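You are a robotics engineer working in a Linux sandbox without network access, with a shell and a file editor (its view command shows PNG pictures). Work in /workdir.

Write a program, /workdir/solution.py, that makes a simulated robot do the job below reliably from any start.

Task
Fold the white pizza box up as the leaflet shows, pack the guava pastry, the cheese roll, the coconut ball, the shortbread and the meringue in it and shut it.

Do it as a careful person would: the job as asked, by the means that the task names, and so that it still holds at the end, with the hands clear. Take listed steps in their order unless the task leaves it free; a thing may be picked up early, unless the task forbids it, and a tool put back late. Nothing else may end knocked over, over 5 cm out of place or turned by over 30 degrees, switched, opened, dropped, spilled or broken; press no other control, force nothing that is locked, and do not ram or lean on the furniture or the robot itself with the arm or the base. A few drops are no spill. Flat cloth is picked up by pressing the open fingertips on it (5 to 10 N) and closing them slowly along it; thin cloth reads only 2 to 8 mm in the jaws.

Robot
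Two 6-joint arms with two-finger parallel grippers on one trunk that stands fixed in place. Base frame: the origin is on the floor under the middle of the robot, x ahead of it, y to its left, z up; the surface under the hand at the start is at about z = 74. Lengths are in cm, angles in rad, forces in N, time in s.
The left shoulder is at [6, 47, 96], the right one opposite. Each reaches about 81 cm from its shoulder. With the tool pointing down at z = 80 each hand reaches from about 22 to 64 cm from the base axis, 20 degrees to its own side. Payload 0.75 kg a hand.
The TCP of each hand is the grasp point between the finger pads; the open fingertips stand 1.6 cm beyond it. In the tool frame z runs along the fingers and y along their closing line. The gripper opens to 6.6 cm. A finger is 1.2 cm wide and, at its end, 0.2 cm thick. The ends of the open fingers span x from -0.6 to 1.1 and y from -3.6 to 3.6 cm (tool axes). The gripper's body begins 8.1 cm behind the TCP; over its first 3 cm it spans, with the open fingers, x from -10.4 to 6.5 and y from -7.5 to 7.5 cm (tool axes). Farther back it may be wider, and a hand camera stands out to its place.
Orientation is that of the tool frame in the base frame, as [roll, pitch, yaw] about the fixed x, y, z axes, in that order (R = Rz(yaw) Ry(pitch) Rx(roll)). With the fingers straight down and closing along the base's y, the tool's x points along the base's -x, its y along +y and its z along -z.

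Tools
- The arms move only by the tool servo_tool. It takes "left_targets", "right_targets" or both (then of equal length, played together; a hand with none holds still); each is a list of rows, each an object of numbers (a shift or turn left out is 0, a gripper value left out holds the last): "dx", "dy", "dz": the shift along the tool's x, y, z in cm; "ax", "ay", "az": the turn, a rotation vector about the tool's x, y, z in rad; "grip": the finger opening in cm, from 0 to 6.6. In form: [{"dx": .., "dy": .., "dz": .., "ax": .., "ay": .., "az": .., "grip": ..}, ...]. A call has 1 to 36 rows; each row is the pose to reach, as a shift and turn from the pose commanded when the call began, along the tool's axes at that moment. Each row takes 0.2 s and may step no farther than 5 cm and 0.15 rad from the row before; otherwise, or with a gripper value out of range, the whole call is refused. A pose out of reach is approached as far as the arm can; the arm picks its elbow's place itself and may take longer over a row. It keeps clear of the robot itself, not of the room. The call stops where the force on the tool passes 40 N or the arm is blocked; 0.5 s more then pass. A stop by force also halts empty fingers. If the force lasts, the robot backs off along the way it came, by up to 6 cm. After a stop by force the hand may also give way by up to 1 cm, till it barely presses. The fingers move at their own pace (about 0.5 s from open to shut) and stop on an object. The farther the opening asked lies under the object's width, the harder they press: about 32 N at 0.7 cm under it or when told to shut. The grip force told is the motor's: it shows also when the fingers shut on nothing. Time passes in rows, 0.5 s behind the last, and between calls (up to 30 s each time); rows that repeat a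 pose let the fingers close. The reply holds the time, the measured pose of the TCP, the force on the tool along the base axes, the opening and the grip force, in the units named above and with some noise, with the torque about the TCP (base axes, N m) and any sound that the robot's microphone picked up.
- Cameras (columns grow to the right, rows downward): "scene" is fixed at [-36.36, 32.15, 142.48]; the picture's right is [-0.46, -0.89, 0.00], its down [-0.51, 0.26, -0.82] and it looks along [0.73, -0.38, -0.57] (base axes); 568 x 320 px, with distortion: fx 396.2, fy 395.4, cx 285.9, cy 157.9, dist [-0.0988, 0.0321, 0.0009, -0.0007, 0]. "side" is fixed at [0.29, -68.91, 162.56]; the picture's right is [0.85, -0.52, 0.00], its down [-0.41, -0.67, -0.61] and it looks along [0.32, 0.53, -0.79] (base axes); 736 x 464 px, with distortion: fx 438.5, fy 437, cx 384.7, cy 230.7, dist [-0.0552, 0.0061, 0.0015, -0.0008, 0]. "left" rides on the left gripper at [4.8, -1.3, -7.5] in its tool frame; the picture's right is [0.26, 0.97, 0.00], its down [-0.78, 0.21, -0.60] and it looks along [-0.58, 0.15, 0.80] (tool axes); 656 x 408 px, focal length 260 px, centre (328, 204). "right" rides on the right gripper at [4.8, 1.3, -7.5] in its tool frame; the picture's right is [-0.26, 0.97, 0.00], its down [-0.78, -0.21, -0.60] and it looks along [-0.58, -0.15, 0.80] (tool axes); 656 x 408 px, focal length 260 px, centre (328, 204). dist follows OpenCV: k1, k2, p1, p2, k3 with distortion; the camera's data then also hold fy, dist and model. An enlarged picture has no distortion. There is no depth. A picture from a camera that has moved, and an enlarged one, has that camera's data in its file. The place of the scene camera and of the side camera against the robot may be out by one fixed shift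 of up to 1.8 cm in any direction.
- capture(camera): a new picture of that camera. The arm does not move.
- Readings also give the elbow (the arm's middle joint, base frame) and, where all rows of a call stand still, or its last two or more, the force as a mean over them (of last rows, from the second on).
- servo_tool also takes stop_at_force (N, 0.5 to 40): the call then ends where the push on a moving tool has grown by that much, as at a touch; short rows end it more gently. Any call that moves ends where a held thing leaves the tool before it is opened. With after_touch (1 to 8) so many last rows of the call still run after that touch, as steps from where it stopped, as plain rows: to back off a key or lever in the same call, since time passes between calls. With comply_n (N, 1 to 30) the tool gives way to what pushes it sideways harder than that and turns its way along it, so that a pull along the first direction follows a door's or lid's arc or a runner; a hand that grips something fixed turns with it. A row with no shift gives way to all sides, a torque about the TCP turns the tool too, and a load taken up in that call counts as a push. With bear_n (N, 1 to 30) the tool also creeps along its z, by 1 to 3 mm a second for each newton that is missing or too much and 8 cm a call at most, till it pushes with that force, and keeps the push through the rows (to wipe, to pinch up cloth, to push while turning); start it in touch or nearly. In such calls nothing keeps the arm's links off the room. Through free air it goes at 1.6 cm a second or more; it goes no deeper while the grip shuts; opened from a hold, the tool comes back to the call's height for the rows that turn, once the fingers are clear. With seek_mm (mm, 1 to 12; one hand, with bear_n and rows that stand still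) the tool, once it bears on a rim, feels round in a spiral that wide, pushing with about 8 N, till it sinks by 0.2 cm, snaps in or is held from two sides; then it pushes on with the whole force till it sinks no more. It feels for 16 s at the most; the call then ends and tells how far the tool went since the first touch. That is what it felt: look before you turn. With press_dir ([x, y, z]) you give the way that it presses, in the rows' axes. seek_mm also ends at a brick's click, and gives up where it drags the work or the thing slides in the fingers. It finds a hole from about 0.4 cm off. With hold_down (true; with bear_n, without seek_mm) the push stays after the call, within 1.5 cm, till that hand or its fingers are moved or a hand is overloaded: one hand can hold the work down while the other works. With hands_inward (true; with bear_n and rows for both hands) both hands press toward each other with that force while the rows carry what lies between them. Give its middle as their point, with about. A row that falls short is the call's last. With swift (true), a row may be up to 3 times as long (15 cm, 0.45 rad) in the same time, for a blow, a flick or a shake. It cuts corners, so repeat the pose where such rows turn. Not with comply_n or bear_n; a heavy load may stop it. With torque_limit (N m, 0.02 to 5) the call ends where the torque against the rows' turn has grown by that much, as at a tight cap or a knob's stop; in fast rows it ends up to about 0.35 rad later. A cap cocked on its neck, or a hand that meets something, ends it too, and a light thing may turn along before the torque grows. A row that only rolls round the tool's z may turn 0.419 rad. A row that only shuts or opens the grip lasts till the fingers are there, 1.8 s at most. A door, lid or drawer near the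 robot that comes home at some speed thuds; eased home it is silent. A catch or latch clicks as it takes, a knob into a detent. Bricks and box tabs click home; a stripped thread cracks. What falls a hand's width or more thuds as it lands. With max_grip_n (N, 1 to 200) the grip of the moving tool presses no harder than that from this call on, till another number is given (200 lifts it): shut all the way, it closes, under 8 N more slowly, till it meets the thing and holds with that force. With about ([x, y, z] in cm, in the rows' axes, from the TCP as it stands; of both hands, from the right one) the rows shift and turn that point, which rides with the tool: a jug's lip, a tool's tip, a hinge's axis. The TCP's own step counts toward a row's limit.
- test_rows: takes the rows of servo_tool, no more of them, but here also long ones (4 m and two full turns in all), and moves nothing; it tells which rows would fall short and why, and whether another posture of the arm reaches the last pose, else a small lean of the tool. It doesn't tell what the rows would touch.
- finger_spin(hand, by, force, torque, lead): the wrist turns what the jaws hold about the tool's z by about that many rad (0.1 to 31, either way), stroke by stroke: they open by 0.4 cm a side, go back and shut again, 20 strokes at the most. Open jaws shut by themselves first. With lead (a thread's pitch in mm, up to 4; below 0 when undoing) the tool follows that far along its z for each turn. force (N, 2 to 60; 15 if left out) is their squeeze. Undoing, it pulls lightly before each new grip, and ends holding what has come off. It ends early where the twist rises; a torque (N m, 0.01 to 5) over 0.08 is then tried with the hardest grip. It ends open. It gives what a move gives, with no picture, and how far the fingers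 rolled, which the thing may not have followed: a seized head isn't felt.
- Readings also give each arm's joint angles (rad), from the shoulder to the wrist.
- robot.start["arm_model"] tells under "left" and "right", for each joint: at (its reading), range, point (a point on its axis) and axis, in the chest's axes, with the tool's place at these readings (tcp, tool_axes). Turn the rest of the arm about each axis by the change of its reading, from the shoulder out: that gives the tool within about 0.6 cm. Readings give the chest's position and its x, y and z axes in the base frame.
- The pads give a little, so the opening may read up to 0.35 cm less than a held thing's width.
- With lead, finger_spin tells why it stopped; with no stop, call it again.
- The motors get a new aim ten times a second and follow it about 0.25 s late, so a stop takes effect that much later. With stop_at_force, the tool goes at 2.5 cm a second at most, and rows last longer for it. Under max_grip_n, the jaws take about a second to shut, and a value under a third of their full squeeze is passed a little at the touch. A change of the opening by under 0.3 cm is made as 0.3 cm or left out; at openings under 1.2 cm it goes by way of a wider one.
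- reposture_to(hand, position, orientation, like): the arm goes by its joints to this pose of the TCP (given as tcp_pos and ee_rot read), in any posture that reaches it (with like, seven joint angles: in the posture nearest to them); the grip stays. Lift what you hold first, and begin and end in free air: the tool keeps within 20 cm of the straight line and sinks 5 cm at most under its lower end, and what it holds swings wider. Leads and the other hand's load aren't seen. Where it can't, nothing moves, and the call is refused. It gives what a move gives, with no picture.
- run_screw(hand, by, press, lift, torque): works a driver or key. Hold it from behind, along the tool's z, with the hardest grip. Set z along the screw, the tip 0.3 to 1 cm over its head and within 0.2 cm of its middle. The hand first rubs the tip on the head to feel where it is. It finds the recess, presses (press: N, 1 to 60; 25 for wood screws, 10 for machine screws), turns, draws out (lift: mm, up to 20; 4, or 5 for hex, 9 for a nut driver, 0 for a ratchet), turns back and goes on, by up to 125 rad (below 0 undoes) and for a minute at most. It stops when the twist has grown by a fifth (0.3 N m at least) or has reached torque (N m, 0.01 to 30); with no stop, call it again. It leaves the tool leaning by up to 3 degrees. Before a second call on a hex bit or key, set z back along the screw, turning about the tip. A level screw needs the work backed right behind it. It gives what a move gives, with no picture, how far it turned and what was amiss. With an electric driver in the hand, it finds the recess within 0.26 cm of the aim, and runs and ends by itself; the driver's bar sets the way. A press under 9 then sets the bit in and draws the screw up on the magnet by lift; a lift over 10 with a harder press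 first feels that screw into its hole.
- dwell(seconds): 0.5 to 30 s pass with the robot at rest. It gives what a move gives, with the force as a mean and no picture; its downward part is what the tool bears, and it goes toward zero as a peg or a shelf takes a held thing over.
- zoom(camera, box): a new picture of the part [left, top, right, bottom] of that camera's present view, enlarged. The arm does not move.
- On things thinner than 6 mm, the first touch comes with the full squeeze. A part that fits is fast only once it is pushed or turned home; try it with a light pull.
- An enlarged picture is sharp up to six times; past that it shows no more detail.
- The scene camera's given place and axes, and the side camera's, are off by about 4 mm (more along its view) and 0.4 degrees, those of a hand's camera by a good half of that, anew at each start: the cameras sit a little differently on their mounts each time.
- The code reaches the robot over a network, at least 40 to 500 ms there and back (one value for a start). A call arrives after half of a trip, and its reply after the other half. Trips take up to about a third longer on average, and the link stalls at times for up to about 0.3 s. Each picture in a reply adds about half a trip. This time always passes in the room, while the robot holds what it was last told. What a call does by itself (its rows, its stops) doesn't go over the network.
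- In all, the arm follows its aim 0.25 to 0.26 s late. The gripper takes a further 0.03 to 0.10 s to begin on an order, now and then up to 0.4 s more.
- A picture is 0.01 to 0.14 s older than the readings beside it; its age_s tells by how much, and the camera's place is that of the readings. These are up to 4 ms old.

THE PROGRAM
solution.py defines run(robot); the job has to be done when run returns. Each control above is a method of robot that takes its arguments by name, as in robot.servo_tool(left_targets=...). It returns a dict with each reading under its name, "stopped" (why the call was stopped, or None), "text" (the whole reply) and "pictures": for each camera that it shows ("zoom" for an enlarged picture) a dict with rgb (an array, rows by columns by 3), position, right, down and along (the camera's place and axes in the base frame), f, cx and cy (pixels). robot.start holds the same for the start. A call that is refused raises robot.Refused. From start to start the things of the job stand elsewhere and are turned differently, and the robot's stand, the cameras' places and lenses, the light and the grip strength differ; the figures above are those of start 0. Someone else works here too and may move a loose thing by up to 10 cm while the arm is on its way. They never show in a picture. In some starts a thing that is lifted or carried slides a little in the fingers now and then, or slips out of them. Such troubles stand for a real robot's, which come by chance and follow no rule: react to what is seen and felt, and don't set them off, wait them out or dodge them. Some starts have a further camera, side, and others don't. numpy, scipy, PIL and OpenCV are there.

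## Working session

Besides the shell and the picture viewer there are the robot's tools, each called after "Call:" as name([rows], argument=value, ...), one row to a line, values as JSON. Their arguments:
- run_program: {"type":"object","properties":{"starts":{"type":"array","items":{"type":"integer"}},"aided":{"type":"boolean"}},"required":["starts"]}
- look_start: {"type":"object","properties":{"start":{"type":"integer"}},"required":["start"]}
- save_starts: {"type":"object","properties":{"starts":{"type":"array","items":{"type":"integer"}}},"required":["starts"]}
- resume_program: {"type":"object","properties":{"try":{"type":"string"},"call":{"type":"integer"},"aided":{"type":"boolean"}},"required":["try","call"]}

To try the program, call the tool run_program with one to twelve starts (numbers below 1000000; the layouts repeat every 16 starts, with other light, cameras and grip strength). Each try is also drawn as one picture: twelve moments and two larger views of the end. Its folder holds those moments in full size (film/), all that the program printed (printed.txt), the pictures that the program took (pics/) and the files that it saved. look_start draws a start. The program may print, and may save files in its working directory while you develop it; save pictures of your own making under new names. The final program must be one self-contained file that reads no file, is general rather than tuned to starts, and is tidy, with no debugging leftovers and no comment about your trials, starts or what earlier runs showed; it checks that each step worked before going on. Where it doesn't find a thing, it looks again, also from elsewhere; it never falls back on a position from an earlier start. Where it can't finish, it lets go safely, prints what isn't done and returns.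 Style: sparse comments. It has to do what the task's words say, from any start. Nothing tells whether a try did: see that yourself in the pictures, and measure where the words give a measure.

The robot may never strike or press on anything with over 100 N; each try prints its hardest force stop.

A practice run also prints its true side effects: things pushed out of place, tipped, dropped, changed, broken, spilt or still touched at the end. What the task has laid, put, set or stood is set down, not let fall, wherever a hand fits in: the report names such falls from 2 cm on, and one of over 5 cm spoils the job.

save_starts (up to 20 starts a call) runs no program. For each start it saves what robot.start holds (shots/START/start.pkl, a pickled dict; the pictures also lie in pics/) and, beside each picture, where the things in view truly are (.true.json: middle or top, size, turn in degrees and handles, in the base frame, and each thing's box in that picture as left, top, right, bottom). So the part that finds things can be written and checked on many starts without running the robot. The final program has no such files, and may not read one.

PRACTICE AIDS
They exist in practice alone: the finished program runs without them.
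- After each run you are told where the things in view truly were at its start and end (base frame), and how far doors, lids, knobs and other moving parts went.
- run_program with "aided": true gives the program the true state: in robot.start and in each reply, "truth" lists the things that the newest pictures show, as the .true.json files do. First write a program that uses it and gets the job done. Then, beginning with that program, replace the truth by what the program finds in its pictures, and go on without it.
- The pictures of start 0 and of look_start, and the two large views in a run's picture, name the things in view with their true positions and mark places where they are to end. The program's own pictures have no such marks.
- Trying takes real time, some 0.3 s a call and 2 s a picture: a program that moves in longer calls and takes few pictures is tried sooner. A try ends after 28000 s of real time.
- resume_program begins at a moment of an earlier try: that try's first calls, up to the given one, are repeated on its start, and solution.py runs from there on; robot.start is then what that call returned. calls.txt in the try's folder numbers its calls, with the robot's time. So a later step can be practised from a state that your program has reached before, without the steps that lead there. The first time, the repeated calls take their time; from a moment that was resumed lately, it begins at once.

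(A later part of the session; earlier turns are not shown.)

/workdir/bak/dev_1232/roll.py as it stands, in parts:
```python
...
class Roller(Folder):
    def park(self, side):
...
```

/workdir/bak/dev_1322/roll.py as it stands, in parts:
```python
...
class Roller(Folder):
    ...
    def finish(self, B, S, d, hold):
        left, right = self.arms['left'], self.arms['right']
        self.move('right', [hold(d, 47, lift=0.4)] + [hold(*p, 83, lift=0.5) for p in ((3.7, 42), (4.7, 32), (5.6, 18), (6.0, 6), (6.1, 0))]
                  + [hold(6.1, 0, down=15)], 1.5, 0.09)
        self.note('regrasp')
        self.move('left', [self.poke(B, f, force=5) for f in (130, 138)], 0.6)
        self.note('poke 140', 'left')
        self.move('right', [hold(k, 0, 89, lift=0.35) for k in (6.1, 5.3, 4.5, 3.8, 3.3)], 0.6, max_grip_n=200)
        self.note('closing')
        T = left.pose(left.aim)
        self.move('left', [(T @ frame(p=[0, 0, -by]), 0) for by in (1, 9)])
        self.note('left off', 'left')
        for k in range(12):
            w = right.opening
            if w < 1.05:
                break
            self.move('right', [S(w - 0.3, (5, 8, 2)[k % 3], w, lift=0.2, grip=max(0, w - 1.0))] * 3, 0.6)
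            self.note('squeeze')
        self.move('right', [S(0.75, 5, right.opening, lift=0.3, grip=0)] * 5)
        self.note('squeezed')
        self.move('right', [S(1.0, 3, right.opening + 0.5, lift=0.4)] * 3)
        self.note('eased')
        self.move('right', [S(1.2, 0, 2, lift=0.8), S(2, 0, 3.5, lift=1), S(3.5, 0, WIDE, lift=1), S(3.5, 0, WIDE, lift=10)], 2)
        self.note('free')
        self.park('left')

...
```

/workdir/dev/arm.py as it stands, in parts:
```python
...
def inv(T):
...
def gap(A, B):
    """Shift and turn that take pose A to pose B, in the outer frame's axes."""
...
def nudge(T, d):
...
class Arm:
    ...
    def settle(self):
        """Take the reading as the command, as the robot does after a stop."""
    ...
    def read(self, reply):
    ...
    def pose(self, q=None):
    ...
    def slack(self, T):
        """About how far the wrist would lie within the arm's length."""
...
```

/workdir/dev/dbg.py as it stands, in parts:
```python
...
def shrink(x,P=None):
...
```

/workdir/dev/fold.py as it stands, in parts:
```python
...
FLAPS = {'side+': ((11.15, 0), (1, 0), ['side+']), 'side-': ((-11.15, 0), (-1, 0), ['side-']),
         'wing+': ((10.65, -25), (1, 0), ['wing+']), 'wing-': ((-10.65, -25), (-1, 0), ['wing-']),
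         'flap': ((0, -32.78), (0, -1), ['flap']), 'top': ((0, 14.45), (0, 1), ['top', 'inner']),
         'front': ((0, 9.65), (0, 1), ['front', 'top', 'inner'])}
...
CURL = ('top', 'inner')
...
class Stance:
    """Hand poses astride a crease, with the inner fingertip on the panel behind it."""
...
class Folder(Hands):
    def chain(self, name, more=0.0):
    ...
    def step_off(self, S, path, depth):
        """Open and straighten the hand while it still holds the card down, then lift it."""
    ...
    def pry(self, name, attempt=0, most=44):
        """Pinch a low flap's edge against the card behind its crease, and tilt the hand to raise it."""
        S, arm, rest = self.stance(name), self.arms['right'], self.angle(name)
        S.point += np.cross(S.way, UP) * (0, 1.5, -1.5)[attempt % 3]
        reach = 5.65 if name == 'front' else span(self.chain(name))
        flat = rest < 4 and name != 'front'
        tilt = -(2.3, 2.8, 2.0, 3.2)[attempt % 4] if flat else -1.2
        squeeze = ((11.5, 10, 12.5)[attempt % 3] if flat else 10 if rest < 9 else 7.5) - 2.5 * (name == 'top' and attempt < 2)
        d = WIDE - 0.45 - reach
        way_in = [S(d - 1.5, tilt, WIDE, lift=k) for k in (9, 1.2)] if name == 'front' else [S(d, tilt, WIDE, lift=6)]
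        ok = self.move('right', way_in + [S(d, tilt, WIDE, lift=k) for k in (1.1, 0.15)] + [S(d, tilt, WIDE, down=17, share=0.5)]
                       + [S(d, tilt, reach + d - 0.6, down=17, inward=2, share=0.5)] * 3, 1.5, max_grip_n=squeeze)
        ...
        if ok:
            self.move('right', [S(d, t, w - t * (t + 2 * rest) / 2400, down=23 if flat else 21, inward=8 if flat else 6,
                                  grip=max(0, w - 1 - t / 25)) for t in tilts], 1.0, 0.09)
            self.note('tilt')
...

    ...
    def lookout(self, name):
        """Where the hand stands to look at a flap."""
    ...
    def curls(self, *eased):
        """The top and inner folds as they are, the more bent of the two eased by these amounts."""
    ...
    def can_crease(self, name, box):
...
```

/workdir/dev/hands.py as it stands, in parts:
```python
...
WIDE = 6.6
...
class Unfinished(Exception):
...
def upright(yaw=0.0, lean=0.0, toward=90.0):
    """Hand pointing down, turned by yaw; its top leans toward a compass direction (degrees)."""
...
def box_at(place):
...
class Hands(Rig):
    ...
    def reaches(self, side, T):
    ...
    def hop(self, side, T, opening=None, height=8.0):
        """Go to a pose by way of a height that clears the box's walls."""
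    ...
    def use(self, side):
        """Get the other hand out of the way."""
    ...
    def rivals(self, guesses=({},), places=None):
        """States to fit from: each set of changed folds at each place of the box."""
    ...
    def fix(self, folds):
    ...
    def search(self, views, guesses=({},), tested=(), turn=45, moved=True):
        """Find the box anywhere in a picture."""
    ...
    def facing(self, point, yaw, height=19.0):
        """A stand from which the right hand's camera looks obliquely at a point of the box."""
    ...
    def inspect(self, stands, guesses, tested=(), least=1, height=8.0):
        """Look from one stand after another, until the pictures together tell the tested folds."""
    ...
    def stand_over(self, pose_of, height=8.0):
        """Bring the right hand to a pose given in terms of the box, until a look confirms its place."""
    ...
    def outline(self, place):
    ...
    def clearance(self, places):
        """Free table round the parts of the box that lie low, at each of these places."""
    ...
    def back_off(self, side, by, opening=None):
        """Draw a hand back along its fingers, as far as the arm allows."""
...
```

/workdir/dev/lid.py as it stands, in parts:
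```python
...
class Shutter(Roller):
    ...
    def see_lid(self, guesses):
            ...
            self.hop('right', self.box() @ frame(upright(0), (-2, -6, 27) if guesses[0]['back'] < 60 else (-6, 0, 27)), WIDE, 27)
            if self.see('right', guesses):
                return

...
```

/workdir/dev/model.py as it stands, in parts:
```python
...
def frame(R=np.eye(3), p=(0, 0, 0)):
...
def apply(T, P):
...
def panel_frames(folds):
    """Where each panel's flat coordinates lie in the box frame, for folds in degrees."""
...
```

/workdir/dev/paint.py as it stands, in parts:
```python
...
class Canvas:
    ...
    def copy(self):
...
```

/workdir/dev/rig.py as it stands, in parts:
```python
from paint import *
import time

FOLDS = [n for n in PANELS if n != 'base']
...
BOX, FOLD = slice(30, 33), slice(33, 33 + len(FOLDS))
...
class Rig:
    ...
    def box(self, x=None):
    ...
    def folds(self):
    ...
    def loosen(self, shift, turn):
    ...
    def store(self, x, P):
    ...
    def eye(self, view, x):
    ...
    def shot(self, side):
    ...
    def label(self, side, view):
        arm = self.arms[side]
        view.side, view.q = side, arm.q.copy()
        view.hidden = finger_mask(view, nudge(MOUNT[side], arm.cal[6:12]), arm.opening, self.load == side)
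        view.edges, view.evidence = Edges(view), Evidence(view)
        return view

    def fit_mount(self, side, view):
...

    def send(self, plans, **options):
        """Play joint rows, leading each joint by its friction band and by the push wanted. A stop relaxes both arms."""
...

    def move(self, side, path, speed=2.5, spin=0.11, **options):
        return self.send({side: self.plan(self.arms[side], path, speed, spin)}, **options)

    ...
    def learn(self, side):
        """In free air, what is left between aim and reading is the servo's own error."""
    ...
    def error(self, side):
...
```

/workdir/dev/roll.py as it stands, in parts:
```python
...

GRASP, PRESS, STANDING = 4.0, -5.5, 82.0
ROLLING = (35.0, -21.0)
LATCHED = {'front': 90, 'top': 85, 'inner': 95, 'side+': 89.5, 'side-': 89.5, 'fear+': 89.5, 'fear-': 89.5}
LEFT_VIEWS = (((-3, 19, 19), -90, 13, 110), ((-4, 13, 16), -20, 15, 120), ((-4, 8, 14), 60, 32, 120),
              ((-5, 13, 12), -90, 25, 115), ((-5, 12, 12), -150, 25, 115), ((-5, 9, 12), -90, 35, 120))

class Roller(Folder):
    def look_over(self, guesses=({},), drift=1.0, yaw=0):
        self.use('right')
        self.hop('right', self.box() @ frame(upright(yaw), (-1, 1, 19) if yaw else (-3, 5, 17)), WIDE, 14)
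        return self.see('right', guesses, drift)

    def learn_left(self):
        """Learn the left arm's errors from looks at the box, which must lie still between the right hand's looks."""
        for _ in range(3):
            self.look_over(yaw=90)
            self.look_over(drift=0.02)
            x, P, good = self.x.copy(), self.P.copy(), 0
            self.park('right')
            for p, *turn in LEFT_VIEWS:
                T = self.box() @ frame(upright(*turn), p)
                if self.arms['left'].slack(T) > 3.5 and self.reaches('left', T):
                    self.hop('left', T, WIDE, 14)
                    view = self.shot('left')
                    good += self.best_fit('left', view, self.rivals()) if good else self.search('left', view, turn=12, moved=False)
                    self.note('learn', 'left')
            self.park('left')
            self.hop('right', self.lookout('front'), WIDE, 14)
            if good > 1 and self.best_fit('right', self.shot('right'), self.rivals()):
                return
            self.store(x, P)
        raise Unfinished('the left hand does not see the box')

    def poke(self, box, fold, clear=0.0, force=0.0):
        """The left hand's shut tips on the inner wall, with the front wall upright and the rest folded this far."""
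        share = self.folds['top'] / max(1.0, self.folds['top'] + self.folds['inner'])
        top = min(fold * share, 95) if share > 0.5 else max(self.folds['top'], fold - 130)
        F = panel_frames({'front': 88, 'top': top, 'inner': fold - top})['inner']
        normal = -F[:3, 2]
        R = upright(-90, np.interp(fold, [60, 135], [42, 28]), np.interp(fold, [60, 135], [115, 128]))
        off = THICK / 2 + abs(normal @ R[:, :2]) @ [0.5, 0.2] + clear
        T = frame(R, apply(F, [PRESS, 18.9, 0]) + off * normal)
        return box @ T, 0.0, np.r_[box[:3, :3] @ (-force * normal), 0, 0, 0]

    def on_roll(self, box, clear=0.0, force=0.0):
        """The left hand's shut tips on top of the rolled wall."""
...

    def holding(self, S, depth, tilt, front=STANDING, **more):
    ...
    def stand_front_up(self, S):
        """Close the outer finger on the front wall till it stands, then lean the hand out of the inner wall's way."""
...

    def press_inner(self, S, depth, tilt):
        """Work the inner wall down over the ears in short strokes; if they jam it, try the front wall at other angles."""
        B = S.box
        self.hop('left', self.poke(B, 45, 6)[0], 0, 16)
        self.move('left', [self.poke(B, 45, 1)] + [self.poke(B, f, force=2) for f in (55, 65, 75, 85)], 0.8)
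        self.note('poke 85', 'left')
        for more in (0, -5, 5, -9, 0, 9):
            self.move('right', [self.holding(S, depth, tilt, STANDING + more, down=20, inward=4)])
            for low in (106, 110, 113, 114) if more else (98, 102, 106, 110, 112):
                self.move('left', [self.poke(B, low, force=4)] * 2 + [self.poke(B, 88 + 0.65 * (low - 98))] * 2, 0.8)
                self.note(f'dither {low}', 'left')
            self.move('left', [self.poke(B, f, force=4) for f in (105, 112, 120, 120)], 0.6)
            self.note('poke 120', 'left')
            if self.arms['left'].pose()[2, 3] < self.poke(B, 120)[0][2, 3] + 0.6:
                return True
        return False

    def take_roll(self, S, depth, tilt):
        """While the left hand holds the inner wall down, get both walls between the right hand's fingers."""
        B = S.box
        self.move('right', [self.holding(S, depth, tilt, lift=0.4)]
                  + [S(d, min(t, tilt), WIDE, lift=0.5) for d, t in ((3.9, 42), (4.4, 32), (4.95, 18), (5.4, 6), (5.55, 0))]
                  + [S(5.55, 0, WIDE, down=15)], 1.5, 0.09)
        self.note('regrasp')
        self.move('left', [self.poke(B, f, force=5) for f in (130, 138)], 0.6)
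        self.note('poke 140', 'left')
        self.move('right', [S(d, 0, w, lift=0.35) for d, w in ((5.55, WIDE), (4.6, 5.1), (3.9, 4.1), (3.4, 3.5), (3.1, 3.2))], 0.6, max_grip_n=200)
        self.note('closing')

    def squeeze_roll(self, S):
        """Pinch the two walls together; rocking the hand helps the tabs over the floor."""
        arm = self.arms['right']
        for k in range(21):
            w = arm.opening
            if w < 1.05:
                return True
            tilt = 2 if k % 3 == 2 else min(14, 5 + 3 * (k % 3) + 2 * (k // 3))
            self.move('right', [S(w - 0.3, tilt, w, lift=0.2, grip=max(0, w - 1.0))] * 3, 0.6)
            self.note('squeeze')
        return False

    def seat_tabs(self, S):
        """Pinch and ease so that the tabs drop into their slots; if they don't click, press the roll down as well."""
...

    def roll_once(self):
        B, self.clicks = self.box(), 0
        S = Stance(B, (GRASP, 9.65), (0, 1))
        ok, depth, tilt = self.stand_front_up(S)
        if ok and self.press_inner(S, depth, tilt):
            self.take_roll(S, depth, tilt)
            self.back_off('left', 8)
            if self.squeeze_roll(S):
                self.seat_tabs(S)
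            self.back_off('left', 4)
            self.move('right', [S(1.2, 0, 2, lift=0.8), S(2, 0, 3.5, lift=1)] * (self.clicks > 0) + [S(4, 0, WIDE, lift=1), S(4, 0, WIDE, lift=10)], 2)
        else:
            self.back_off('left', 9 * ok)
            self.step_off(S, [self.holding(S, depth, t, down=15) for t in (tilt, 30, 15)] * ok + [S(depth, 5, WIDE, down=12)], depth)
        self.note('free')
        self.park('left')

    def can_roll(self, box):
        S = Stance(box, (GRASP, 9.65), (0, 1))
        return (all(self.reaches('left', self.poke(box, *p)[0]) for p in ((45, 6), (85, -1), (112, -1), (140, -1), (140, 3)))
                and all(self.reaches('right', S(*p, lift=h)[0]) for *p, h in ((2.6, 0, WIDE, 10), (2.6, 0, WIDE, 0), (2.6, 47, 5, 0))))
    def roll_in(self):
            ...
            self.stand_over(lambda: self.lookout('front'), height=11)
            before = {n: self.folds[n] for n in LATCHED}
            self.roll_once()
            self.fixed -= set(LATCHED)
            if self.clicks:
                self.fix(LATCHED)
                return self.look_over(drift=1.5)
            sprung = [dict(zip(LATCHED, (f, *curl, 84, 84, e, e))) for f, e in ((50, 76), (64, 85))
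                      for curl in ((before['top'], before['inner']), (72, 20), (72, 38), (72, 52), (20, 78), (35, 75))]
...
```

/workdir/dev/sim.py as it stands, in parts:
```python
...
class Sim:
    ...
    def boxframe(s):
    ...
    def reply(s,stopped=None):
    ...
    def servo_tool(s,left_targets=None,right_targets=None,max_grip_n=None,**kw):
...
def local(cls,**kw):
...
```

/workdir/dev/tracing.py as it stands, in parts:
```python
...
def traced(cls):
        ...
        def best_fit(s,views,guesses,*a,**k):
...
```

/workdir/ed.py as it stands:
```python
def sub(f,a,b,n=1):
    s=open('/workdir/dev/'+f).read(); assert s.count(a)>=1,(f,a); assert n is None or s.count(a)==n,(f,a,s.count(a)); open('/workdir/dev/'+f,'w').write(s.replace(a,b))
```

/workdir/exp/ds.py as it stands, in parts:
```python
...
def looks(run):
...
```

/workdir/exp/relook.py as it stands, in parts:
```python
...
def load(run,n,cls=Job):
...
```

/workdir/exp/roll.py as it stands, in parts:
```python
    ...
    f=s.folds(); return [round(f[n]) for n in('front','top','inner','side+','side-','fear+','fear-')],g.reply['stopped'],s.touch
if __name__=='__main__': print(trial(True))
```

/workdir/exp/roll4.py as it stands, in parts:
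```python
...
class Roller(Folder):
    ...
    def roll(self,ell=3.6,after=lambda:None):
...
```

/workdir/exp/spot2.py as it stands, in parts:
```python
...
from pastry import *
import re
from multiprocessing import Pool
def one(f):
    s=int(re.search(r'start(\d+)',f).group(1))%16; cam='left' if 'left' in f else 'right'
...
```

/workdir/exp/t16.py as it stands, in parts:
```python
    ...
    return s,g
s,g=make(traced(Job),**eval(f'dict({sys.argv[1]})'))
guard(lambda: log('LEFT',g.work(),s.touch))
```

```bash
cd /workdir; python3 - <<'E'
from ed import sub
s=open('dev/rig.py').read()
a=s.index('    def send(self'); b=s.index('    def move(self')
s=s[:a]+'''    def targets(self, arm, rows):
        """Rows for the robot, each joint led by its friction band and by the push wanted."""
        out, before = [], np.eye(4)
        for q, grip, push in rows:
            lead = arm.lead(q, push)
            arm.way = np.clip(arm.way + (q + lead - arm.aim - arm.led) / np.radians(0.15), -1, 1)
            T = arm.chain(q + lead + arm.bias + arm.band * arm.way)[0]
            arm.aim, arm.grip, arm.push, arm.led = q, grip, push, lead
            step = gap(before, inv(arm.sent) @ T)
            before = nudge(before, step / max(1.0, np.linalg.norm(step[:3]) / 4.9, np.linalg.norm(step[3:]) / 0.147))
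            out.append(dict(zip(('dx', 'dy', 'dz', 'ax', 'ay', 'az', 'grip'), map(float, [*gap(np.eye(4), before), np.clip(grip, 0, 6.6)]))))
        return out + out[-1:], arm.sent @ before

    def send(self, plans, onward=True, **options):
        """Play joint rows. A stop relaxes both arms; if card merely slid out of the jaws, they go on."""
        first, total = 0, max(len(p) for p in plans.values())
        while first < total:
            holds = {s: [(a.aim, a.grip, a.push)] * 2 for s, a in self.arms.items() if s not in plans and a.push.any()}
            calls = {s: self.targets(self.arms[s], [rows[min(k, len(rows) - 1)] for k in range(first, min(first + 34, total))])
                     for s, rows in plans.items()}
            self.reply = self.robot.servo_tool(**{s + '_targets': c[0] for s, c in calls.items()}, **options)
            self.clicks += self.reply['text'].count('click')
            for side, arm in self.arms.items():
                arm.read(self.reply)
                arm.sent = calls[side][1] if side in calls else arm.sent
            if not self.reply['stopped'] and 'out of reach' not in self.reply['text']:
                first += 34
                continue
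            for side in self.arms if self.reply['stopped'] else plans:
                self.arms[side].settle()
            slid = re.search(r'row (\\d+) .*held thing left', self.reply['text'])
            if slid and holds:
                self.send(holds)
            if not (slid and onward):
                return False
            first = max(first + 1, min(first + int(slid[1]), first + 34, total - 2))
        return True

'''+s[b:]
s=s.replace("import time\n","import re\nimport time\n")
open('dev/rig.py','w').write(s)
sub('fold.py',"for t in tilts], 1.0, 0.09)","for t in tilts], 1.0, 0.09, onward=False)")
sub('rig.py','''        arm = self.arms[side]
        for j in range(6):
''','''        arm = self.arms[side]
        if np.linalg.norm(self.error(side)[:3]) > 2 and arm.doubt[0, 0, 0] < np.radians(0.3) ** 2:
            arm.sent = arm.chain(arm.q + arm.bias + arm.band * arm.way)[0]
            arm.aim = arm.q.copy()
        for j in range(6):
''') if 0 else None

s=open('dev/roll.py').read()
a=s.index('class Roller'); b=s.index('    def on_roll')
s=s[:a]+'''class Roller(Folder):
    def look_over(self, guesses=({},), drift=1.0, yaw=0):
        self.use('right')
        self.hop('right', self.box() @ frame(upright(yaw), (-1, 1, 19) if yaw else (-3, 5, 17)), WIDE, 14)
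        return self.see(guesses, drift)

    def learn_left(self):
        """Learn the left arm's errors from looks at the box, which must lie still between the right hand's looks."""
        for _ in range(3):
            self.look_over(yaw=90)
            self.look_over(drift=0.02)
            x, P, good = self.x.copy(), self.P.copy(), 0
            self.park('right')
            for p, *turn in LEFT_VIEWS:
                T = self.box() @ frame(upright(*turn), p)
                if self.arms['left'].slack(T) > 3.5 and self.reaches('left', T):
                    self.hop('left', T, WIDE, 14)
                    views = [self.shot('left')]
                    good += self.best_fit(views, self.rivals()) if good else self.search(views, turn=12, moved=False)
                    self.note('learn', 'left')
            self.park('left')
            self.hop('right', self.lookout('front'), WIDE, 14)
            if good > 1 and self.best_fit([self.shot('right')], self.rivals()):
                return
            self.store(x, P)
        raise Unfinished('the left hand does not see the box')

    def poke(self, box, fold, clear=0.0, force=0.0):
        """The left hand's shut tips on the inner wall, with the front wall upright and the rest folded this far."""
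        share = self.folds['top'] / max(1.0, self.folds['top'] + self.folds['inner'])
        top = min(fold * share, 95) if share > 0.5 else max(self.folds['top'], fold - 130)
        F = panel_frames({'front': 88, 'top': top, 'inner': fold - top})['inner']
        normal = -F[:3, 2]
        R = upright(-90, np.interp(fold, [60, 135], [42, 28]), np.interp(fold, [60, 135], [115, 128]))
        off = THICK / 2 + abs(normal @ R[:, :2]) @ [0.5, 0.2] + clear
        T = frame(R, apply(F, [PRESS, 18.9, 0]) + off * normal)
        return box @ T, 0.0, np.r_[box[:3, :3] @ (-force * (normal if fold < 95 else UP)), 0, 0, 0]

'''+s[b:]
a=s.index('    def press_inner'); b=s.index('    def seat_tabs')
s=s[:a]+'''    def press_inner(self, S, depth, tilt):
        """Work the inner wall down over the ears in short strokes; if they jam it, try the front wall at other angles."""
        B, arm = S.box, self.arms['left']
        self.hop('left', self.poke(B, 45, 6)[0], 0, 16)
        self.move('left', [self.poke(B, 45, 1)] + [self.poke(B, f, force=2) for f in (55, 65, 75, 85)], 0.8)
        self.note('poke 85', 'left')
        for more, force in ((0, 6), (6, 8), (-6, 8), (10, 10), (-10, 10), (3, 12)):
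            self.move('right', [self.holding(S, depth, tilt, STANDING + more, down=20, inward=4)])
            for low in (106, 110, 113, 114) if more else (98, 102, 106, 110, 112):
                self.move('left', [self.poke(B, low, force=4)] * 2 + [self.poke(B, 88 + 0.65 * (low - 98))] * 2, 0.8)
            self.note('dither', 'left')
            self.move('left', [self.poke(B, f, force=k) for f, k in ((105, 4), (112, 5), (118, force), (118, force))], 0.6)
            self.note('poke 120', 'left')
            if arm.pose()[2, 3] < self.poke(B, 118)[0][2, 3] + 0.8:
                self.move('left', [(arm.pose(), 0, np.r_[-4 * UP, 0, 0, 0])])
                return True
        return False

    def step_round(self, S, depth, tilt):
        """While the left hand holds the inner wall down, bring the right up past its edge and look."""
        self.move('right', [self.holding(S, depth, tilt, lift=0.4)]
                  + [S(d, min(t, tilt), WIDE, lift=0.5) for d, t in ((3.9, 42), (4.4, 32), (5.0, 18), (5.6, 6), (5.85, 0))]
                  + [S(5.85, 0, WIDE, lift=4), S(5.3, 0, WIDE, lift=5.5), S(4.5, 0, WIDE, lift=7.5)], 1.5, 0.09)
        self.learn('right')
        self.note('regrasp')
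        tops = (96, 55) if self.folds['top'] > self.folds['inner'] else (50, 15)
        bent = [dict(zip(LATCHED, (88, t, total - t, 89, 89, 90, 90))) for total in (105, 120, 135) for t in tops]
        self.loosen(0.8, 0.05)
        if not self.best_fit([self.shot('right')], self.rivals(bent + [self.curls(0)[0] | {'front': a} for a in (35, 60)]), least=15):
            self.store(*self.rivals(bent[2:3])[0])
        return self.folds['front'] > 74 and sum(self.folds[n] for n in ('front', *CURL)) > 180

    def turn_down(self):
        """Push the inner wall's face down and home with one fingertip, the other one behind the front wall."""
        S, start = Stance(self.box(), (GRASP, 9.65), (0, 1)), np.array([self.folds[n] for n in ('front', *CURL)])

        def at(total, clear=0.0, down=0.0):
            front, top, _ = start + (np.array([90, 80, 90]) - start) * np.clip((total - start.sum()) / (260 - start.sum()), 0, 1) ** 2
            _, y, z = apply(panel_frames({'front': front, 'top': top, 'inner': total - front - top})['inner'], [0, 18.6, -THICK / 2])
            return S(9.65 - y, 0, 9.75 - y + np.clip(z + clear - 3, 0, 0.7), lift=z - THICK + clear, down=down)

        self.move('right', [at(start.sum(), 2.5), at(start.sum(), 0.3), at(start.sum() + 5, down=5)], 1.2, max_grip_n=200)
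        self.note('on face')
        self.back_off('left', 8)
        self.move('right', [at(total, down=np.interp(total, [220, 255], [6, 0])) for total in np.arange(start.sum() + 10, 256, 5)], 0.6)
        self.note('turned')
        return S

    def squeeze_roll(self, S):
        """Pinch the two walls together; rocking the hand helps the tabs over the floor."""
        arm = self.arms['right']
        for k in range(15):
            w = arm.opening
            if w < 1.05 or w > 3.3 or np.linalg.norm(self.error('right')[:3]) > 1.4:
                break
            tilt = 2 if k % 3 == 2 else min(14, 5 + 3 * (k % 3) + 2 * (k // 3))
            self.move('right', [S(w - 0.3, tilt, w, lift=0.4, grip=max(0, w - 1.0))] * 3, 0.6)
            self.note('squeeze')
        return 0.55 < arm.opening < 1.05

'''+s[b:]
a=s.index('    def roll_once'); b=s.index('    def can_roll')
s=s[:a]+'''    def roll_once(self):
        arm, self.clicks = self.arms['right'], 0
        S = Stance(self.box(), (GRASP, 9.65), (0, 1))
        ok, depth, tilt = self.stand_front_up(S)
        if not (ok and self.press_inner(S, depth, tilt)):
            self.back_off('left', 9 * ok)
            self.step_off(S, [self.holding(S, depth, t, down=15) for t in (tilt, 30, 15)] * ok + [S(depth, 5, WIDE, down=12)], depth)
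        elif self.step_round(S, depth, tilt):
            S = self.turn_down()
            if self.squeeze_roll(S):
                self.seat_tabs(S)
            self.back_off('left', 4)
            way = ((1.2, 2, 0.8), (2, 3.5, 1), (3, WIDE, 1)) if self.clicks else ((3, 4, 1), (3.8, WIDE, 2), (3.8, WIDE, 5))
            self.move('right', [S(d, 0, max(w, arm.opening), lift=h) for d, w, h in way] + [S(3.5, 0, WIDE, lift=10)], 1.5)
        else:
            self.back_off('left', 9)
        self.note('free')
        self.park('left')

'''+s[b:]
a=s.index("            sprung = [")
s=s[:a]+'''            curls = (before['top'], before['inner']), (50, 0), (72, 0), (72, 22), (72, 45), (50, 60), (20, 78)
            sprung = [dict(zip(LATCHED, (f, *curl, 84, 84, e, e))) for f, e in ((36, 68), (54, 80)) for curl in curls]
            self.inspect([self.facing(FLAPS['front'][0], 90), self.lookout('front'), self.facing(FLAPS['front'][0], 135)],
                         sprung + [LATCHED], ['front'], 2, 11)
            self.note('sprung')
            if sum(self.folds[n] for n in ('front', *CURL)) > 260:
                return self.fix(LATCHED)
        raise Unfinished('the front wall does not click in')
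'''
s=s.replace("""            before = {n: self.folds[n] for n in LATCHED}
            self.roll_once()
            self.fixed -= set(LATCHED)
""","""            before = self.folds
            self.fixed -= set(LATCHED)
            self.roll_once()
""")
s=s.replace("((45, 6), (85, -1), (112, -1), (140, -1), (140, 3))","((45, 6), (45, 0), (85, -1), (100, -1), (118, -1.5), (118, 4))")
open('dev/roll.py','w').write(s)
sub('lid.py',"self.see('right', guesses)","self.see(guesses)")
E
cat > exp/t14.py <<'E'
import sys; sys.path[:0]=['/workdir/dev']
import dbg,sim,time
from tracing import *
from roll import *
from multiprocessing import Pool
def make(mu=.45,side=(84,82),top=70,inner=0,front=36,ears=68,err=(0,0,0),cls=Roller,box=(35,-21,0),strength={'inner':1.1},muf=.9,ferr=0,**kw):
    s,g=sim.local(cls,muc=mu,mu=muf,box=box,rest={'side+':side[0],'side-':side[1],'fear+':ears,'fear-':ears,'bear+':62,'bear-':62,'front':front,'top':top,'inner':inner},
        peaks={'side+':160,'side-':160,**({'top':150} if top>60 else {}),**({'inner':150} if inner>60 else {})},strength=strength,**kw)
    see=g.see
    def look(*a,**k): see(); g.x[BOX]+=np.array(err)*[1,1,np.pi/180]; g.x[FOLD.start+FOLDS.index('inner')]+=ferr; return True
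    g.see=g.glance=g.search=g.best_fit=look; g.shot=lambda side:None; g.learn_left=lambda:g.park('left')
    g.park('left'); g.stand_over(lambda:g.lookout('front'),height=11); s.T0=s.d.time
    return s,g
def job(a):
    s,g=make(**a); out=[]
    def note(tag,side='right'):
        f=s.folds(); b=s.boxframe()
        if not any(k in tag for k in('near','tilted','dither','left off')): out.append(f'{tag[:3]+tag[-2:]*tag[-1].isdigit()}:{f["front"]:.0f}/{f["top"]:.0f}/{f["inner"]:.0f}'+(f'/e{max(f["fear+"],f["fear-"]):.0f}' if max(f["fear+"],f["fear-"])>104 else '')+(f'w{g.arms["right"].opening:.1f}' if tag[:3] in('tur','squ') else ''))
        s.turn=max(getattr(s,'turn',0),abs(np.degrees(np.arctan2(b[1,0],b[0,0]))))
    g.note=note
    try: g.roll_once()
    except Exception as e: out.append(repr(e))
    return f'{list(a.values())} clicks {g.clicks} turn {s.turn:.0f} {s.touch or ""} '+' '.join(out)
if __name__=='__main__':
    if len(sys.argv)>2:
        s,g=make(cls=traced(Roller),**eval(f'dict({sys.argv[1]})')); exec(sys.argv[2])
    else:
        for r in Pool(2).imap(job,eval(sys.argv[1])): print(r,flush=True)
E
cd /tmp; time python3 /workdir/exp/t14.py "[dict(mu=.45),dict(mu=.6,front=25,top=76),dict(mu=.5,front=30,top=4,inner=76,strength={'inner':.85}),dict(mu=.5,err=(0,.3,0)),dict(mu=.5,err=(0,-.3,0)),dict(mu=.5,front=50,top=49,inner=64)]" | cut -c1-600
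```

```text
[0.45] clicks 0 turn 2 {('leftpalm', 'rightcam'): np.float64(18.5)} rai:87/66/-0/e110 pok85:90/79/2/e123 pok20:88/99/19 reg:50/92/5 fre:41/78/3
[0.6, 25, 76] clicks 0 turn 2 {('leftpalm', 'rightcam'): np.float64(18.5)} rai:81/69/-0 pok85:89/75/3/e119 pok20:87/98/20 reg:50/92/6 fre:41/77/4
[0.5, 30, 4, 76, {'inner': 0.85}] clicks 0 turn 2 {('leftpalm', 'rightcam'): np.float64(15.1)} rai:81/4/73 pok85:88/4/73 pok20:87/9/105 reg:50/6/93 fre:41/4/77
[0.5, (0, 0.3, 0)] clicks 0 turn 1 {('leftpalm', 'rightcam'): np.float64(17.4)} rai:83/67/-0/e105 pok85:87/79/2/e120 pok20:85/94/22 reg:48/90/6 fre:40/77/4
[0.5, (0, -0.3, 0)] clicks 0 turn 2 {('leftpalm', 'rightcam'): np.float64(18.7)} rai:88/66/-0/e112 pok85:92/75/2/e125 pok20:89/100/17 reg:53/93/4 fre:43/78/2
[0.5, 50, 49, 64] clicks 0 turn 4 {('leftpalm', 'rightcam'): np.float64(20.7)} rai:87/38/58/e115 pok85:87/38/58/e113 pok20:87/48/84 reg:48/44/70 fre:48/44/70
real	0m25.427s
user	0m48.055s
sys	0m0.204s
```

```bash
cd /workdir; python3 - <<'E'
from ed import sub
sub('roll.py',"GRASP, PRESS, STANDING = 4.0, -5.5, 82.0","GRASP, TURN, PRESS, STANDING = 4.0, 7.0, -5.5, 82.0")
sub('roll.py','''        self.move('right', [self.holding(S, depth, tilt, lift=0.4)]
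''','''        aside = Stance(S.box, (TURN, 9.65), (0, 1))
        self.move('right', [self.holding(S, depth, tilt, lift=0.4)]
''')
sub('roll.py',"+ [S(5.85, 0, WIDE, lift=4), S(5.3, 0, WIDE, lift=5.5), S(4.5, 0, WIDE, lift=7.5)], 1.5, 0.09)","+ [aside(d, 0, WIDE, lift=h) for d, h in ((5.85, 0.7), (5.85, 4.3), (5.4, 5.5), (4.5, 7.5))], 1.5, 0.09)")
sub('roll.py',"S, start = Stance(self.box(), (GRASP, 9.65), (0, 1))","S, start = Stance(self.box(), (TURN, 9.65), (0, 1))")
sub('roll.py','''        S = Stance(box, (GRASP, 9.65), (0, 1))
        return (all(''','''        S, aside = (Stance(box, (x, 9.65), (0, 1)) for x in (GRASP, TURN))
        return (all(self.reaches('right', aside(d, 0, WIDE, lift=h)[0]) for d in (3, 5.85) for h in (0, 7.5))
                and all(''')
E
cd /tmp; time python3 /workdir/exp/t14.py "[dict(mu=.45),dict(mu=.6,front=25,top=76),dict(mu=.5,front=30,top=4,inner=76,strength={'inner':.85}),dict(mu=.5,err=(0,.3,0)),dict(mu=.5,err=(0,-.3,0)),dict(mu=.5,front=50,top=49,inner=64)]" | cut -c1-600
```

```text
[0.45] clicks 0 turn 1  rai:87/66/-0/e110 pok85:90/79/2/e123 pok20:88/99/19 reg:88/99/16 on :88/99/20 tur:89/100/59w2.0 squ:89/99/60w2.0 fre:38/77/26
[0.6, 25, 76] clicks 0 turn 0  rai:81/69/-0 pok85:89/75/3/e119 pok20:87/98/20 reg:88/99/16 on :88/99/20 tur:89/100/59w2.0 squ:89/99/60w2.0 fre:34/76/26
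[0.5, 30, 4, 76, {'inner': 0.85}] clicks 0 turn 1  rai:81/4/73 pok85:88/4/73 pok20:87/9/105 reg:87/9/104 on :88/11/109 tur:90/28/124w2.1 squ:90/46/125w1.3 fre:35/16/70
[0.5, (0, 0.3, 0)] clicks 0 turn 0  rai:83/67/-0/e105 pok85:87/79/2/e120 pok20:85/94/22 reg:85/95/16 on :86/95/21 tur:89/100/59w2.0 squ:89/99/60w2.0 fre:32/75/26
[0.5, (0, -0.3, 0)] clicks 0 turn 1  rai:88/66/-0/e112 pok85:92/75/2/e125 pok20:89/100/17 reg:89/100/14 on :89/100/17 tur:90/100/57w2.0 squ:90/99/58w2.0 fre:40/77/25
[0.5, 50, 49, 64] clicks 1 turn 0  rai:87/38/58/e115 pok85:87/38/58/e113 pok20:87/48/84 reg:87/52/86 on :87/54/91 tur:88/58/105w1.8 squ:90/68/112w1.0 squ00:90/68/113w0.9 eas:89/70/104 squ 7:90/71/109w0.9 eas:89/70/104 top20:90/72/102 squ00:90/77/104w0.9 eas:89/89/90 fre:89/79/100
real	0m36.728s
user	1m5.198s
sys	0m0.178s
```

```bash
cd /tmp; python3 /workdir/exp/t14.py "mu=.45" "g.roll_once()" | sed 's/ \(side\|bear\)[+-]=[-0-9]*//g' | cut -c1-170 | tail -8
```

```text
poke 85   #6 t17 l (-5.6 5.4 6.0) (-5.6 5.4 6.0) e(-0.1 -0.1 0.2) F(-6 22 6) w-0.00/0 box(35.0 -21.0 0.0 0.0 0.0) front=90 top=79 inner=2 fear+=123 fear-=123
dither    #12 t27 l (-5.5 5.2 5.3) (-5.5 5.2 5.3) e(0.0 -0.1 0.3) F(7 -21 -1) w-0.00/0 box(35.0 -21.0 0.0 0.0 0.0) front=88 top=91 inner=4 fear+=89 fear-=89
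poke 120  #13 t28 l (-5.5 5.5 3.7) (-5.5 5.5 3.7) e(0.0 0.0 -0.0) F(-7 24 8) w-0.02/0 box(35.0 -21.0 0.0 0.0 0.0) front=88 top=99 inner=19 fear+=89 fear-=89
regrasp   #15 t35 r (7.1 11.8 8.0) (7.1 5.2 8.0) e(0.1 0.0 0.2) F(-3 -4 -5) w6.60/0 box(35.0 -21.0 0.0 0.0 0.0) front=88 top=99 inner=16 fear+=89 fear-=89
on face   #16 t37 r (7.0 10.2 3.4) (7.0 6.1 3.4) e(-0.0 0.1 0.1) F(3 4 11) w4.06/0 box(35.0 -21.0 0.0 0.0 0.0) front=88 top=99 inner=20 fear+=89 fear-=89
turned    #18 t40 r (7.1 10.0 2.3) (7.1 8.1 2.3) e(0.1 0.2 0.5) F(-13 -13 9) w1.98/5 box(35.1 -20.8 -0.1 0.0 0.0) front=89 top=100 inner=59 fear+=89 fear-=89
squeeze   #19 t42 r (7.4 10.3 2.4) (7.4 8.3 2.2) e(0.4 0.3 1.5) F(5 6 15) w2.05/32 box(35.3 -20.6 -0.5 0.0 0.0) front=89 top=99 inner=60 fear+=89 fear-=89
free      #21 t45 r (7.0 12.7 10.3) (7.0 6.1 10.3) e(0.0 -0.0 0.0) F(-3 -4 -5) w6.60/0 box(34.9 -22.2 -0.7 0.0 0.0) front=38 top=77 inner=26 fear+=75 fear-=75
```

```bash
cd /workdir; python3 - <<'E'
from ed import sub
sub('roll.py','''            front, top, _ = start + (np.array([90, 80, 90]) - start) * np.clip((total - start.sum()) / (260 - start.sum()), 0, 1) ** 2
            _, y, z = apply(panel_frames({'front': front, 'top': top, 'inner': total - front - top})['inner'], [0, 18.6, -THICK / 2])
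''','''            front = np.interp(total, [start.sum(), 240], [start[0], 89])
            top = max(start[1], total - front - 120)
            F = panel_frames({'front': front, 'top': top, 'inner': total - front - top})['inner']
            _, y, z = apply(F, [0, np.interp(total, [215, 240], [18.6, 19.4]), -THICK / 2])
''')
sub('roll.py','''[at(total, down=np.interp(total, [220, 255], [6, 0])) for total in np.arange(start.sum() + 10, 256, 5)], 0.6)''',
'''[at(total, down=6) for total in np.arange(start.sum() + 10, 241, 5)] + [S(3.1, 0, 3.25, lift=0.3, down=k) for k in (6, 0)], 0.6)''')
sub('roll.py',"if w < 1.05 or w > 3.3 or","if w < 1.05 or w > 3.8 or")
sub('roll.py',"lift=0.4, grip=max(0, w - 1.0))","lift=0.25, grip=max(0, w - 1.0))")
E
cd /tmp; time python3 /workdir/exp/t14.py "[dict(mu=.45),dict(mu=.6,front=25,top=76),dict(mu=.5,front=30,top=4,inner=76,strength={'inner':.85}),dict(mu=.5,err=(0,.3,0)),dict(mu=.5,err=(0,-.3,0)),dict(mu=.5,front=50,top=49,inner=64)]" | cut -c1-800
```

```text
[0.45] clicks 1 turn 0  rai:87/66/-0/e110 pok85:90/79/2/e123 pok20:88/99/19 reg:88/99/16 on :88/99/20 tur:89/100/52w3.3 squ:89/99/60w2.6 squ:91/79/87w2.1 squ:89/74/101w1.3 squ:91/79/102w0.9 squ00:89/86/95w0.9 eas:89/93/86 fre:89/94/85
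[0.6, 25, 76] clicks 1 turn 0  rai:81/69/-0 pok85:89/75/3/e119 pok20:87/98/20 reg:88/99/16 on :88/99/20 tur:88/100/52w3.3 squ:89/99/60w2.6 squ:91/90/70w2.5 squ:88/85/82w1.9 squ:91/72/102w1.4 squ:91/78/102w1.1 squ:89/83/98w0.9 squ00:89/88/93w0.9 eas:89/92/88 fre:89/93/87
[0.5, 30, 4, 76, {'inner': 0.85}] clicks 0 turn 1  rai:81/4/73 pok85:88/4/73 pok20:87/9/105 reg:87/9/104 on :88/10/109 tur:89/25/119w3.3 squ:90/25/127w2.8 squ:91/33/129w2.1 squ:90/43/129w1.4 squ:91/51/128w0.8 squ00:91/52/128w0.8 eas:91/52/128 squ 7:91/52/128w0.9 eas:90/45/128 top20:91/61/114 squ00:90/65/115w0.8 eas:91/67/109 squ 7:91/68/112w0.9 eas:91/68/107 squ 5:91/69/111w0.9 eas:91/69/107 squ12:91/70/110w0.9 eas:91/70/107 top25:91/68/108 squ00:91/69/112w0.9 eas:91/68/108 squ 7:91/68/112w0.9 eas:91/68/108 squ 5:91/68/113w0.9 eas:91/67/108 squ12:91/68/113w0.9 eas:91/67/110 top28:91/67/108 squ00:91/68/113w0.9 eas:91/67/109 squ 7:91/67/113w0.9 eas:91/67/109 squ 5:91/67/113w0.9 eas:91/67/108 squ12:91/68/113w0.9 eas:91/67/110 fre:36/30/72
[0.5, (0, 0.3, 0)] clicks 1 turn 0  rai:83/67/-0/e105 pok85:87/79/2/e120 pok20:85/94/22 reg:85/95/16 on :86/95/21 tur:88/99/51w3.3 squ:88/96/64w2.6 squ:90/87/74w2.5 squ:88/80/90w1.8 squ:91/71/107w1.0 squ00:89/81/100w0.9 eas:89/93/86 fre:89/94/85
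[0.5, (0, -0.3, 0)] clicks 1 turn 0  rai:88/66/-0/e112 pok85:92/75/2/e125 pok20:89/100/17 reg:89/100/14 on :89/100/17 tur:90/100/50w3.3 squ:90/100/58w2.6 squ:91/88/73w2.4 squ:88/80/90w1.7 squ:91/71/107w1.1 squ:91/79/102w1.1 squ:89/83/98w0.9 squ00:89/89/92w0.9 eas:89/92/87 fre:89/93/86
[0.5, 50, 49, 64] clicks 1 turn 0  rai:87/38/58/e115 pok85:87/38/58/e113 pok20:87/48/84 reg:87/52/86 on :87/53/90 tur:88/56/92w3.3 squ:88/53/102w2.7 squ:91/54/112w2.0 squ:90/62/116w1.1 squ:90/63/117w0.8 squ00:90/63/117w0.8 eas:89/64/111 squ 7:90/68/112w0.9 eas:89/68/107 top20:91/71/104 squ00:90/72/109w0.9 eas:90/80/99 squ 7:90/83/98w0.9 eas:90/83/96 fre:89/80/100
real	0m49.571s
user	1m28.396s
sys	0m0.089s
```

```bash
cd /workdir; python3 lg.py 051_start45 0 200 side ok,close,survey | cut -c1-170 | tail -22; ls runs/051_start45/ck_* | wc -l; ls shots
```

```text
sweep 2.1 133 #36 r (8.5 0 0.3) (9.5 0 1.4) e(-0.5 0 -0.2) F(5 0 18) w1.51/0 box(23.1 -26.1 8.0) side+=129
up #37 r (9.2 0 7.4) (15.8 0 7.3) e(0.2 0 0.1) F(-1 -1 -3) w6.58/0 box(22.6 -26.2 8.0) side+=65
 NO r #39 n82 s0.13 u1 at(24.5 -25.2 10) off(1.9 1.0 2.0) side+=51!65
sweep 4.2 147 #40 r (5.7 0 0.3) (9.7 -0.1 2.0) e(0) F(6 0 8) w4.32/1 box(21.9 -26.3 8.0) side+=117 right hand out of reach, approached as far as the arm can: row 25 (row 
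up #42 r (7.1 0.6 8.0) (13.6 0.7 8.2) e(0.1 0.6 0.8) F(-1 0 -4) w6.55/0 box(19.3 -26.2 10) side+=68
 NO r #44 n42 s0.11 u0 at(22.3 -24.9 10.7) off(3.0 1.3 0.7) side+=86!68
 NO r #44 n55 s0.29 u3 at(20.5 -25.2 11.4) off(1.2 1.0 1.4) side+=79!68
sweep 4.2 147 #45 r (6.6 0 0.3) (11.3 0 1.1) e(0) F(7 2 14) w4.73/0 box(19.3 -26.2 10) side+=97 right hand out of reach, approached as far as the arm can: row 18 (row 18:
up #47 r (7.5 0.2 7.9) (14.1 0.2 8.1) e(0.6 0.2 0.7) F(-2 0 -4) w6.61/0 box(15.9 -27.0 12.0) side+=68
 NO r #49 n35 s0.12 u0 at(18.8 -25.7 13.2) off(2.9 1.3 1.2) side+=87!68
TROUBLE folding the sides up: Unfinished('there is no room to fold the side-') #49 r (11.0 -0.3 8.3) (17.6 -0.5 8.3) e(0) F(-6 -3 0) w6.61/0 box(15.9 -27.0 12.0) side+=68
 NO r #54 n102 s0.24 u6 at(65.6 -20.6 20.2) off(49.7 6.4 8.2) side+=97!68
 NO r #56 n101 s0.17 u1 at(62.2 -20.6 46.8) off(46.3 6.4 34.8) side+=97!68
 NO r #58 n65 s0.21 u3 at(63.9 -27.2 50.8) off(48.0 -0.2 38.8) side+=97!68
 NO r #60 n65 s09 u3 at(62.7 -26.2 56.0) off(46.8 0.8 44.0) side+=97!68
carried box #67 r (7.6 -3.0 7.2) (14.2 -3.0 7.1) e(-0.3 0 -0.7) F(-2 0 -5) w6.58/0 box(35.5 -34.2 -2.0) side+=68
sweep 4.2 147 #70 r (6.9 0 0.4) (8.5 0 2.2) e(0) F(9 -0 22) w2.38/2 box(35.5 -34.2 -2.0) side+=143
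up #71 r (6.8 0 7.2) (13.5 0 7.2) e(-0.1 0 -0.1) F(-1 -0 -4) w6.61/0 box(35.1 -34.1 -2.0) side+=80
TROUBLE folding the sides up: Unfinished('there is no room to fold the side-') #73 r (9.1 -0.1 8.3) (15.7 0 8.3) e(0 0 0) F(-7 -1 0) w6.61/0 box(35.1 -34.1 -2.0) side+=80
TROUBLE folding the sides up: Unfinished('there is no room to fold the side-') #78 r (-5.1 8.5 28.9) (-5.1 1.9 28.9) e(0 0 0) F(-3 -4 -4) w6.61/0 box(35.1 -34.1 -2.0) sid
LEFT ['folding the sides up', 'folding the ears in', 'raising the front wall', 'rolling the front wall in', 'creasing the wings and the flap', 'raising the lid', 'packing
end 14:01:49 448 cpu 26
27
0
1
10
11
12
13
14
15
2
3
4
5
6
7
8
9
```

View /workdir/shots/13/pics/000_scene.png

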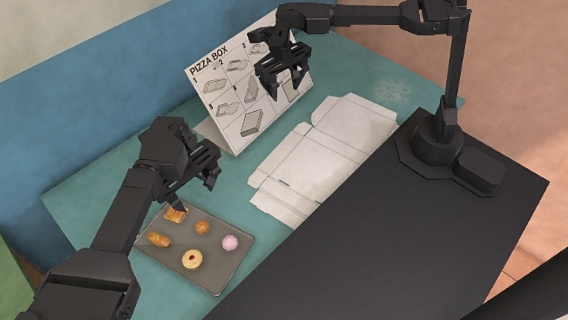

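```bash
cd /workdir; cat > exp/room.py <<'E'
import sys; sys.path[:0]=['/workdir/dev','/workdir/exp']
from relook import *
def ck(run,n,cls=Job):
    g=cls.__new__(cls); g.__dict__.update(pickle.load(open(f'/workdir/runs/{run}/ck_{n}.pkl','rb'))[1]); g.store(*shrink(g.x,g.P)); g.robot=R(None); return g
def show(g,places=()):
    im=np.dstack([np.clip(g.room*40,0,200)]*3).astype(np.uint8); im[g.tall>0,2]=np.clip(80+g.tall[g.tall>0]*6,0,255)
    im=cv2.resize(im,None,fx=3,fy=3,interpolation=cv2.INTER_NEAREST)
    for p,c in zip([g.x[BOX],*places],((255,0,0),(0,160,0),(200,0,200))):
        for poly in g.outline(p): cv2.polylines(im,[np.round((poly-GRID[0,0])[:,::-1]/CELL*3+1).astype(np.int32)],True,c)
    im=np.ascontiguousarray(im[::-1,::-1][60:,60:840])
    return im
if __name__=='__main__':
    g=ck('051_start45',73); print(g.x[BOX],g.table_edge); cv2.imwrite('/workdir/v.png',show(g)[...,::-1])
    for x in (37.5,38,38.5,39,39.5,40):
        for y in (-16,-20,-24,-28,-32,-36,-40,-44):
            print(f'{x} {y}:',*[f'{g.clearance(np.array([[x,y,t]]))[0]:.1f}{"Y" if g.can_crease("side-",box_at([x,y,t])) else "n"}' for t in np.radians([-8,0,8])],end=' | ')
        print()
E
python3 exp/room.py; python3 - <<'E'
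import json
for t in json.load(open('/workdir/shots/13/pics/000_scene.true.json')):
    if 'leaflet' in t['name'] or 'sheet' in t['name']: print(t)
E
```

```text
[ 35.11 -33.21  -0.  ] 15.0
37.5 -16: 1.0n 1.5n 0.0n | 37.5 -20: 0.0n 1.5n 0.0n | 37.5 -24: 0.0n 1.5n 0.0n | 37.5 -28: 0.0n 1.5n 0.0n | 37.5 -32: 0.0n 2.0n 0.5n | 37.5 -36: 0.5n 2.5n 1.1n | 37.5 -40: 0.5n 3.0n 3.2n | 37.5 -44: 1.4n 3.5n 3.0n | 
38 -16: 0.5n 1.0n 0.0n | 38 -20: 0.0n 1.0n 0.0n | 38 -24: 0.0n 1.0n 0.0n | 38 -28: 0.0n 1.0n 0.0n | 38 -32: 0.0n 1.5n 0.0n | 38 -36: 0.0n 2.0n 0.7n | 38 -40: 0.0n 2.5n 2.8n | 38 -44: 1.0n 3.0n 3.0n | 
38.5 -16: 0.0n 0.5n 0.0n | 38.5 -20: 0.0n 0.5n 0.0n | 38.5 -24: 0.0n 0.5n 0.0n | 38.5 -28: 0.0n 0.5n 0.0n | 38.5 -32: 0.0n 1.0n 0.0n | 38.5 -36: 0.0n 1.5n 0.5n | 38.5 -40: 0.0n 2.0n 2.5n | 38.5 -44: 0.5n 2.5n 3.0n | 
39 -16: 0.0n 0.0n 0.0n | 39 -20: 0.0n 0.0n 0.0n | 39 -24: 0.0n 0.0n 0.0n | 39 -28: 0.0n 0.0n 0.0n | 39 -32: 0.0n 0.5n 0.0n | 39 -36: 0.0n 1.0n 0.0n | 39 -40: 0.0n 1.5n 2.1n | 39 -44: 0.0n 2.0n 3.0n | 
39.5 -16: 0.0n 0.0n 0.0n | 39.5 -20: 0.0n 0.0n 0.0n | 39.5 -24: 0.0n 0.0n 0.0n | 39.5 -28: 0.0n 0.0n 0.0n | 39.5 -32: 0.0n 0.0n 0.0n | 39.5 -36: 0.0n 0.5n 0.0n | 39.5 -40: 0.0n 1.0n 1.6n | 39.5 -44: 0.0n 1.5n 3.0n | 
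40 -16: 0.0Y 0.0Y 0.0n | 40 -20: 0.0Y 0.0Y 0.0n | 40 -24: 0.0Y 0.0Y 0.0n | 40 -28: 0.0Y 0.0Y 0.0n | 40 -32: 0.0Y 0.0Y 0.0n | 40 -36: 0.0Y 0.0Y 0.0n | 40 -40: 0.0Y 0.5Y 1.1n | 40 -44: 0.0Y 1.0Y 2.6n | Traceback (most recent call last):
  File "<stdin>", line 3, in <module>
TypeError: string indices must be integers, not 'str'
```

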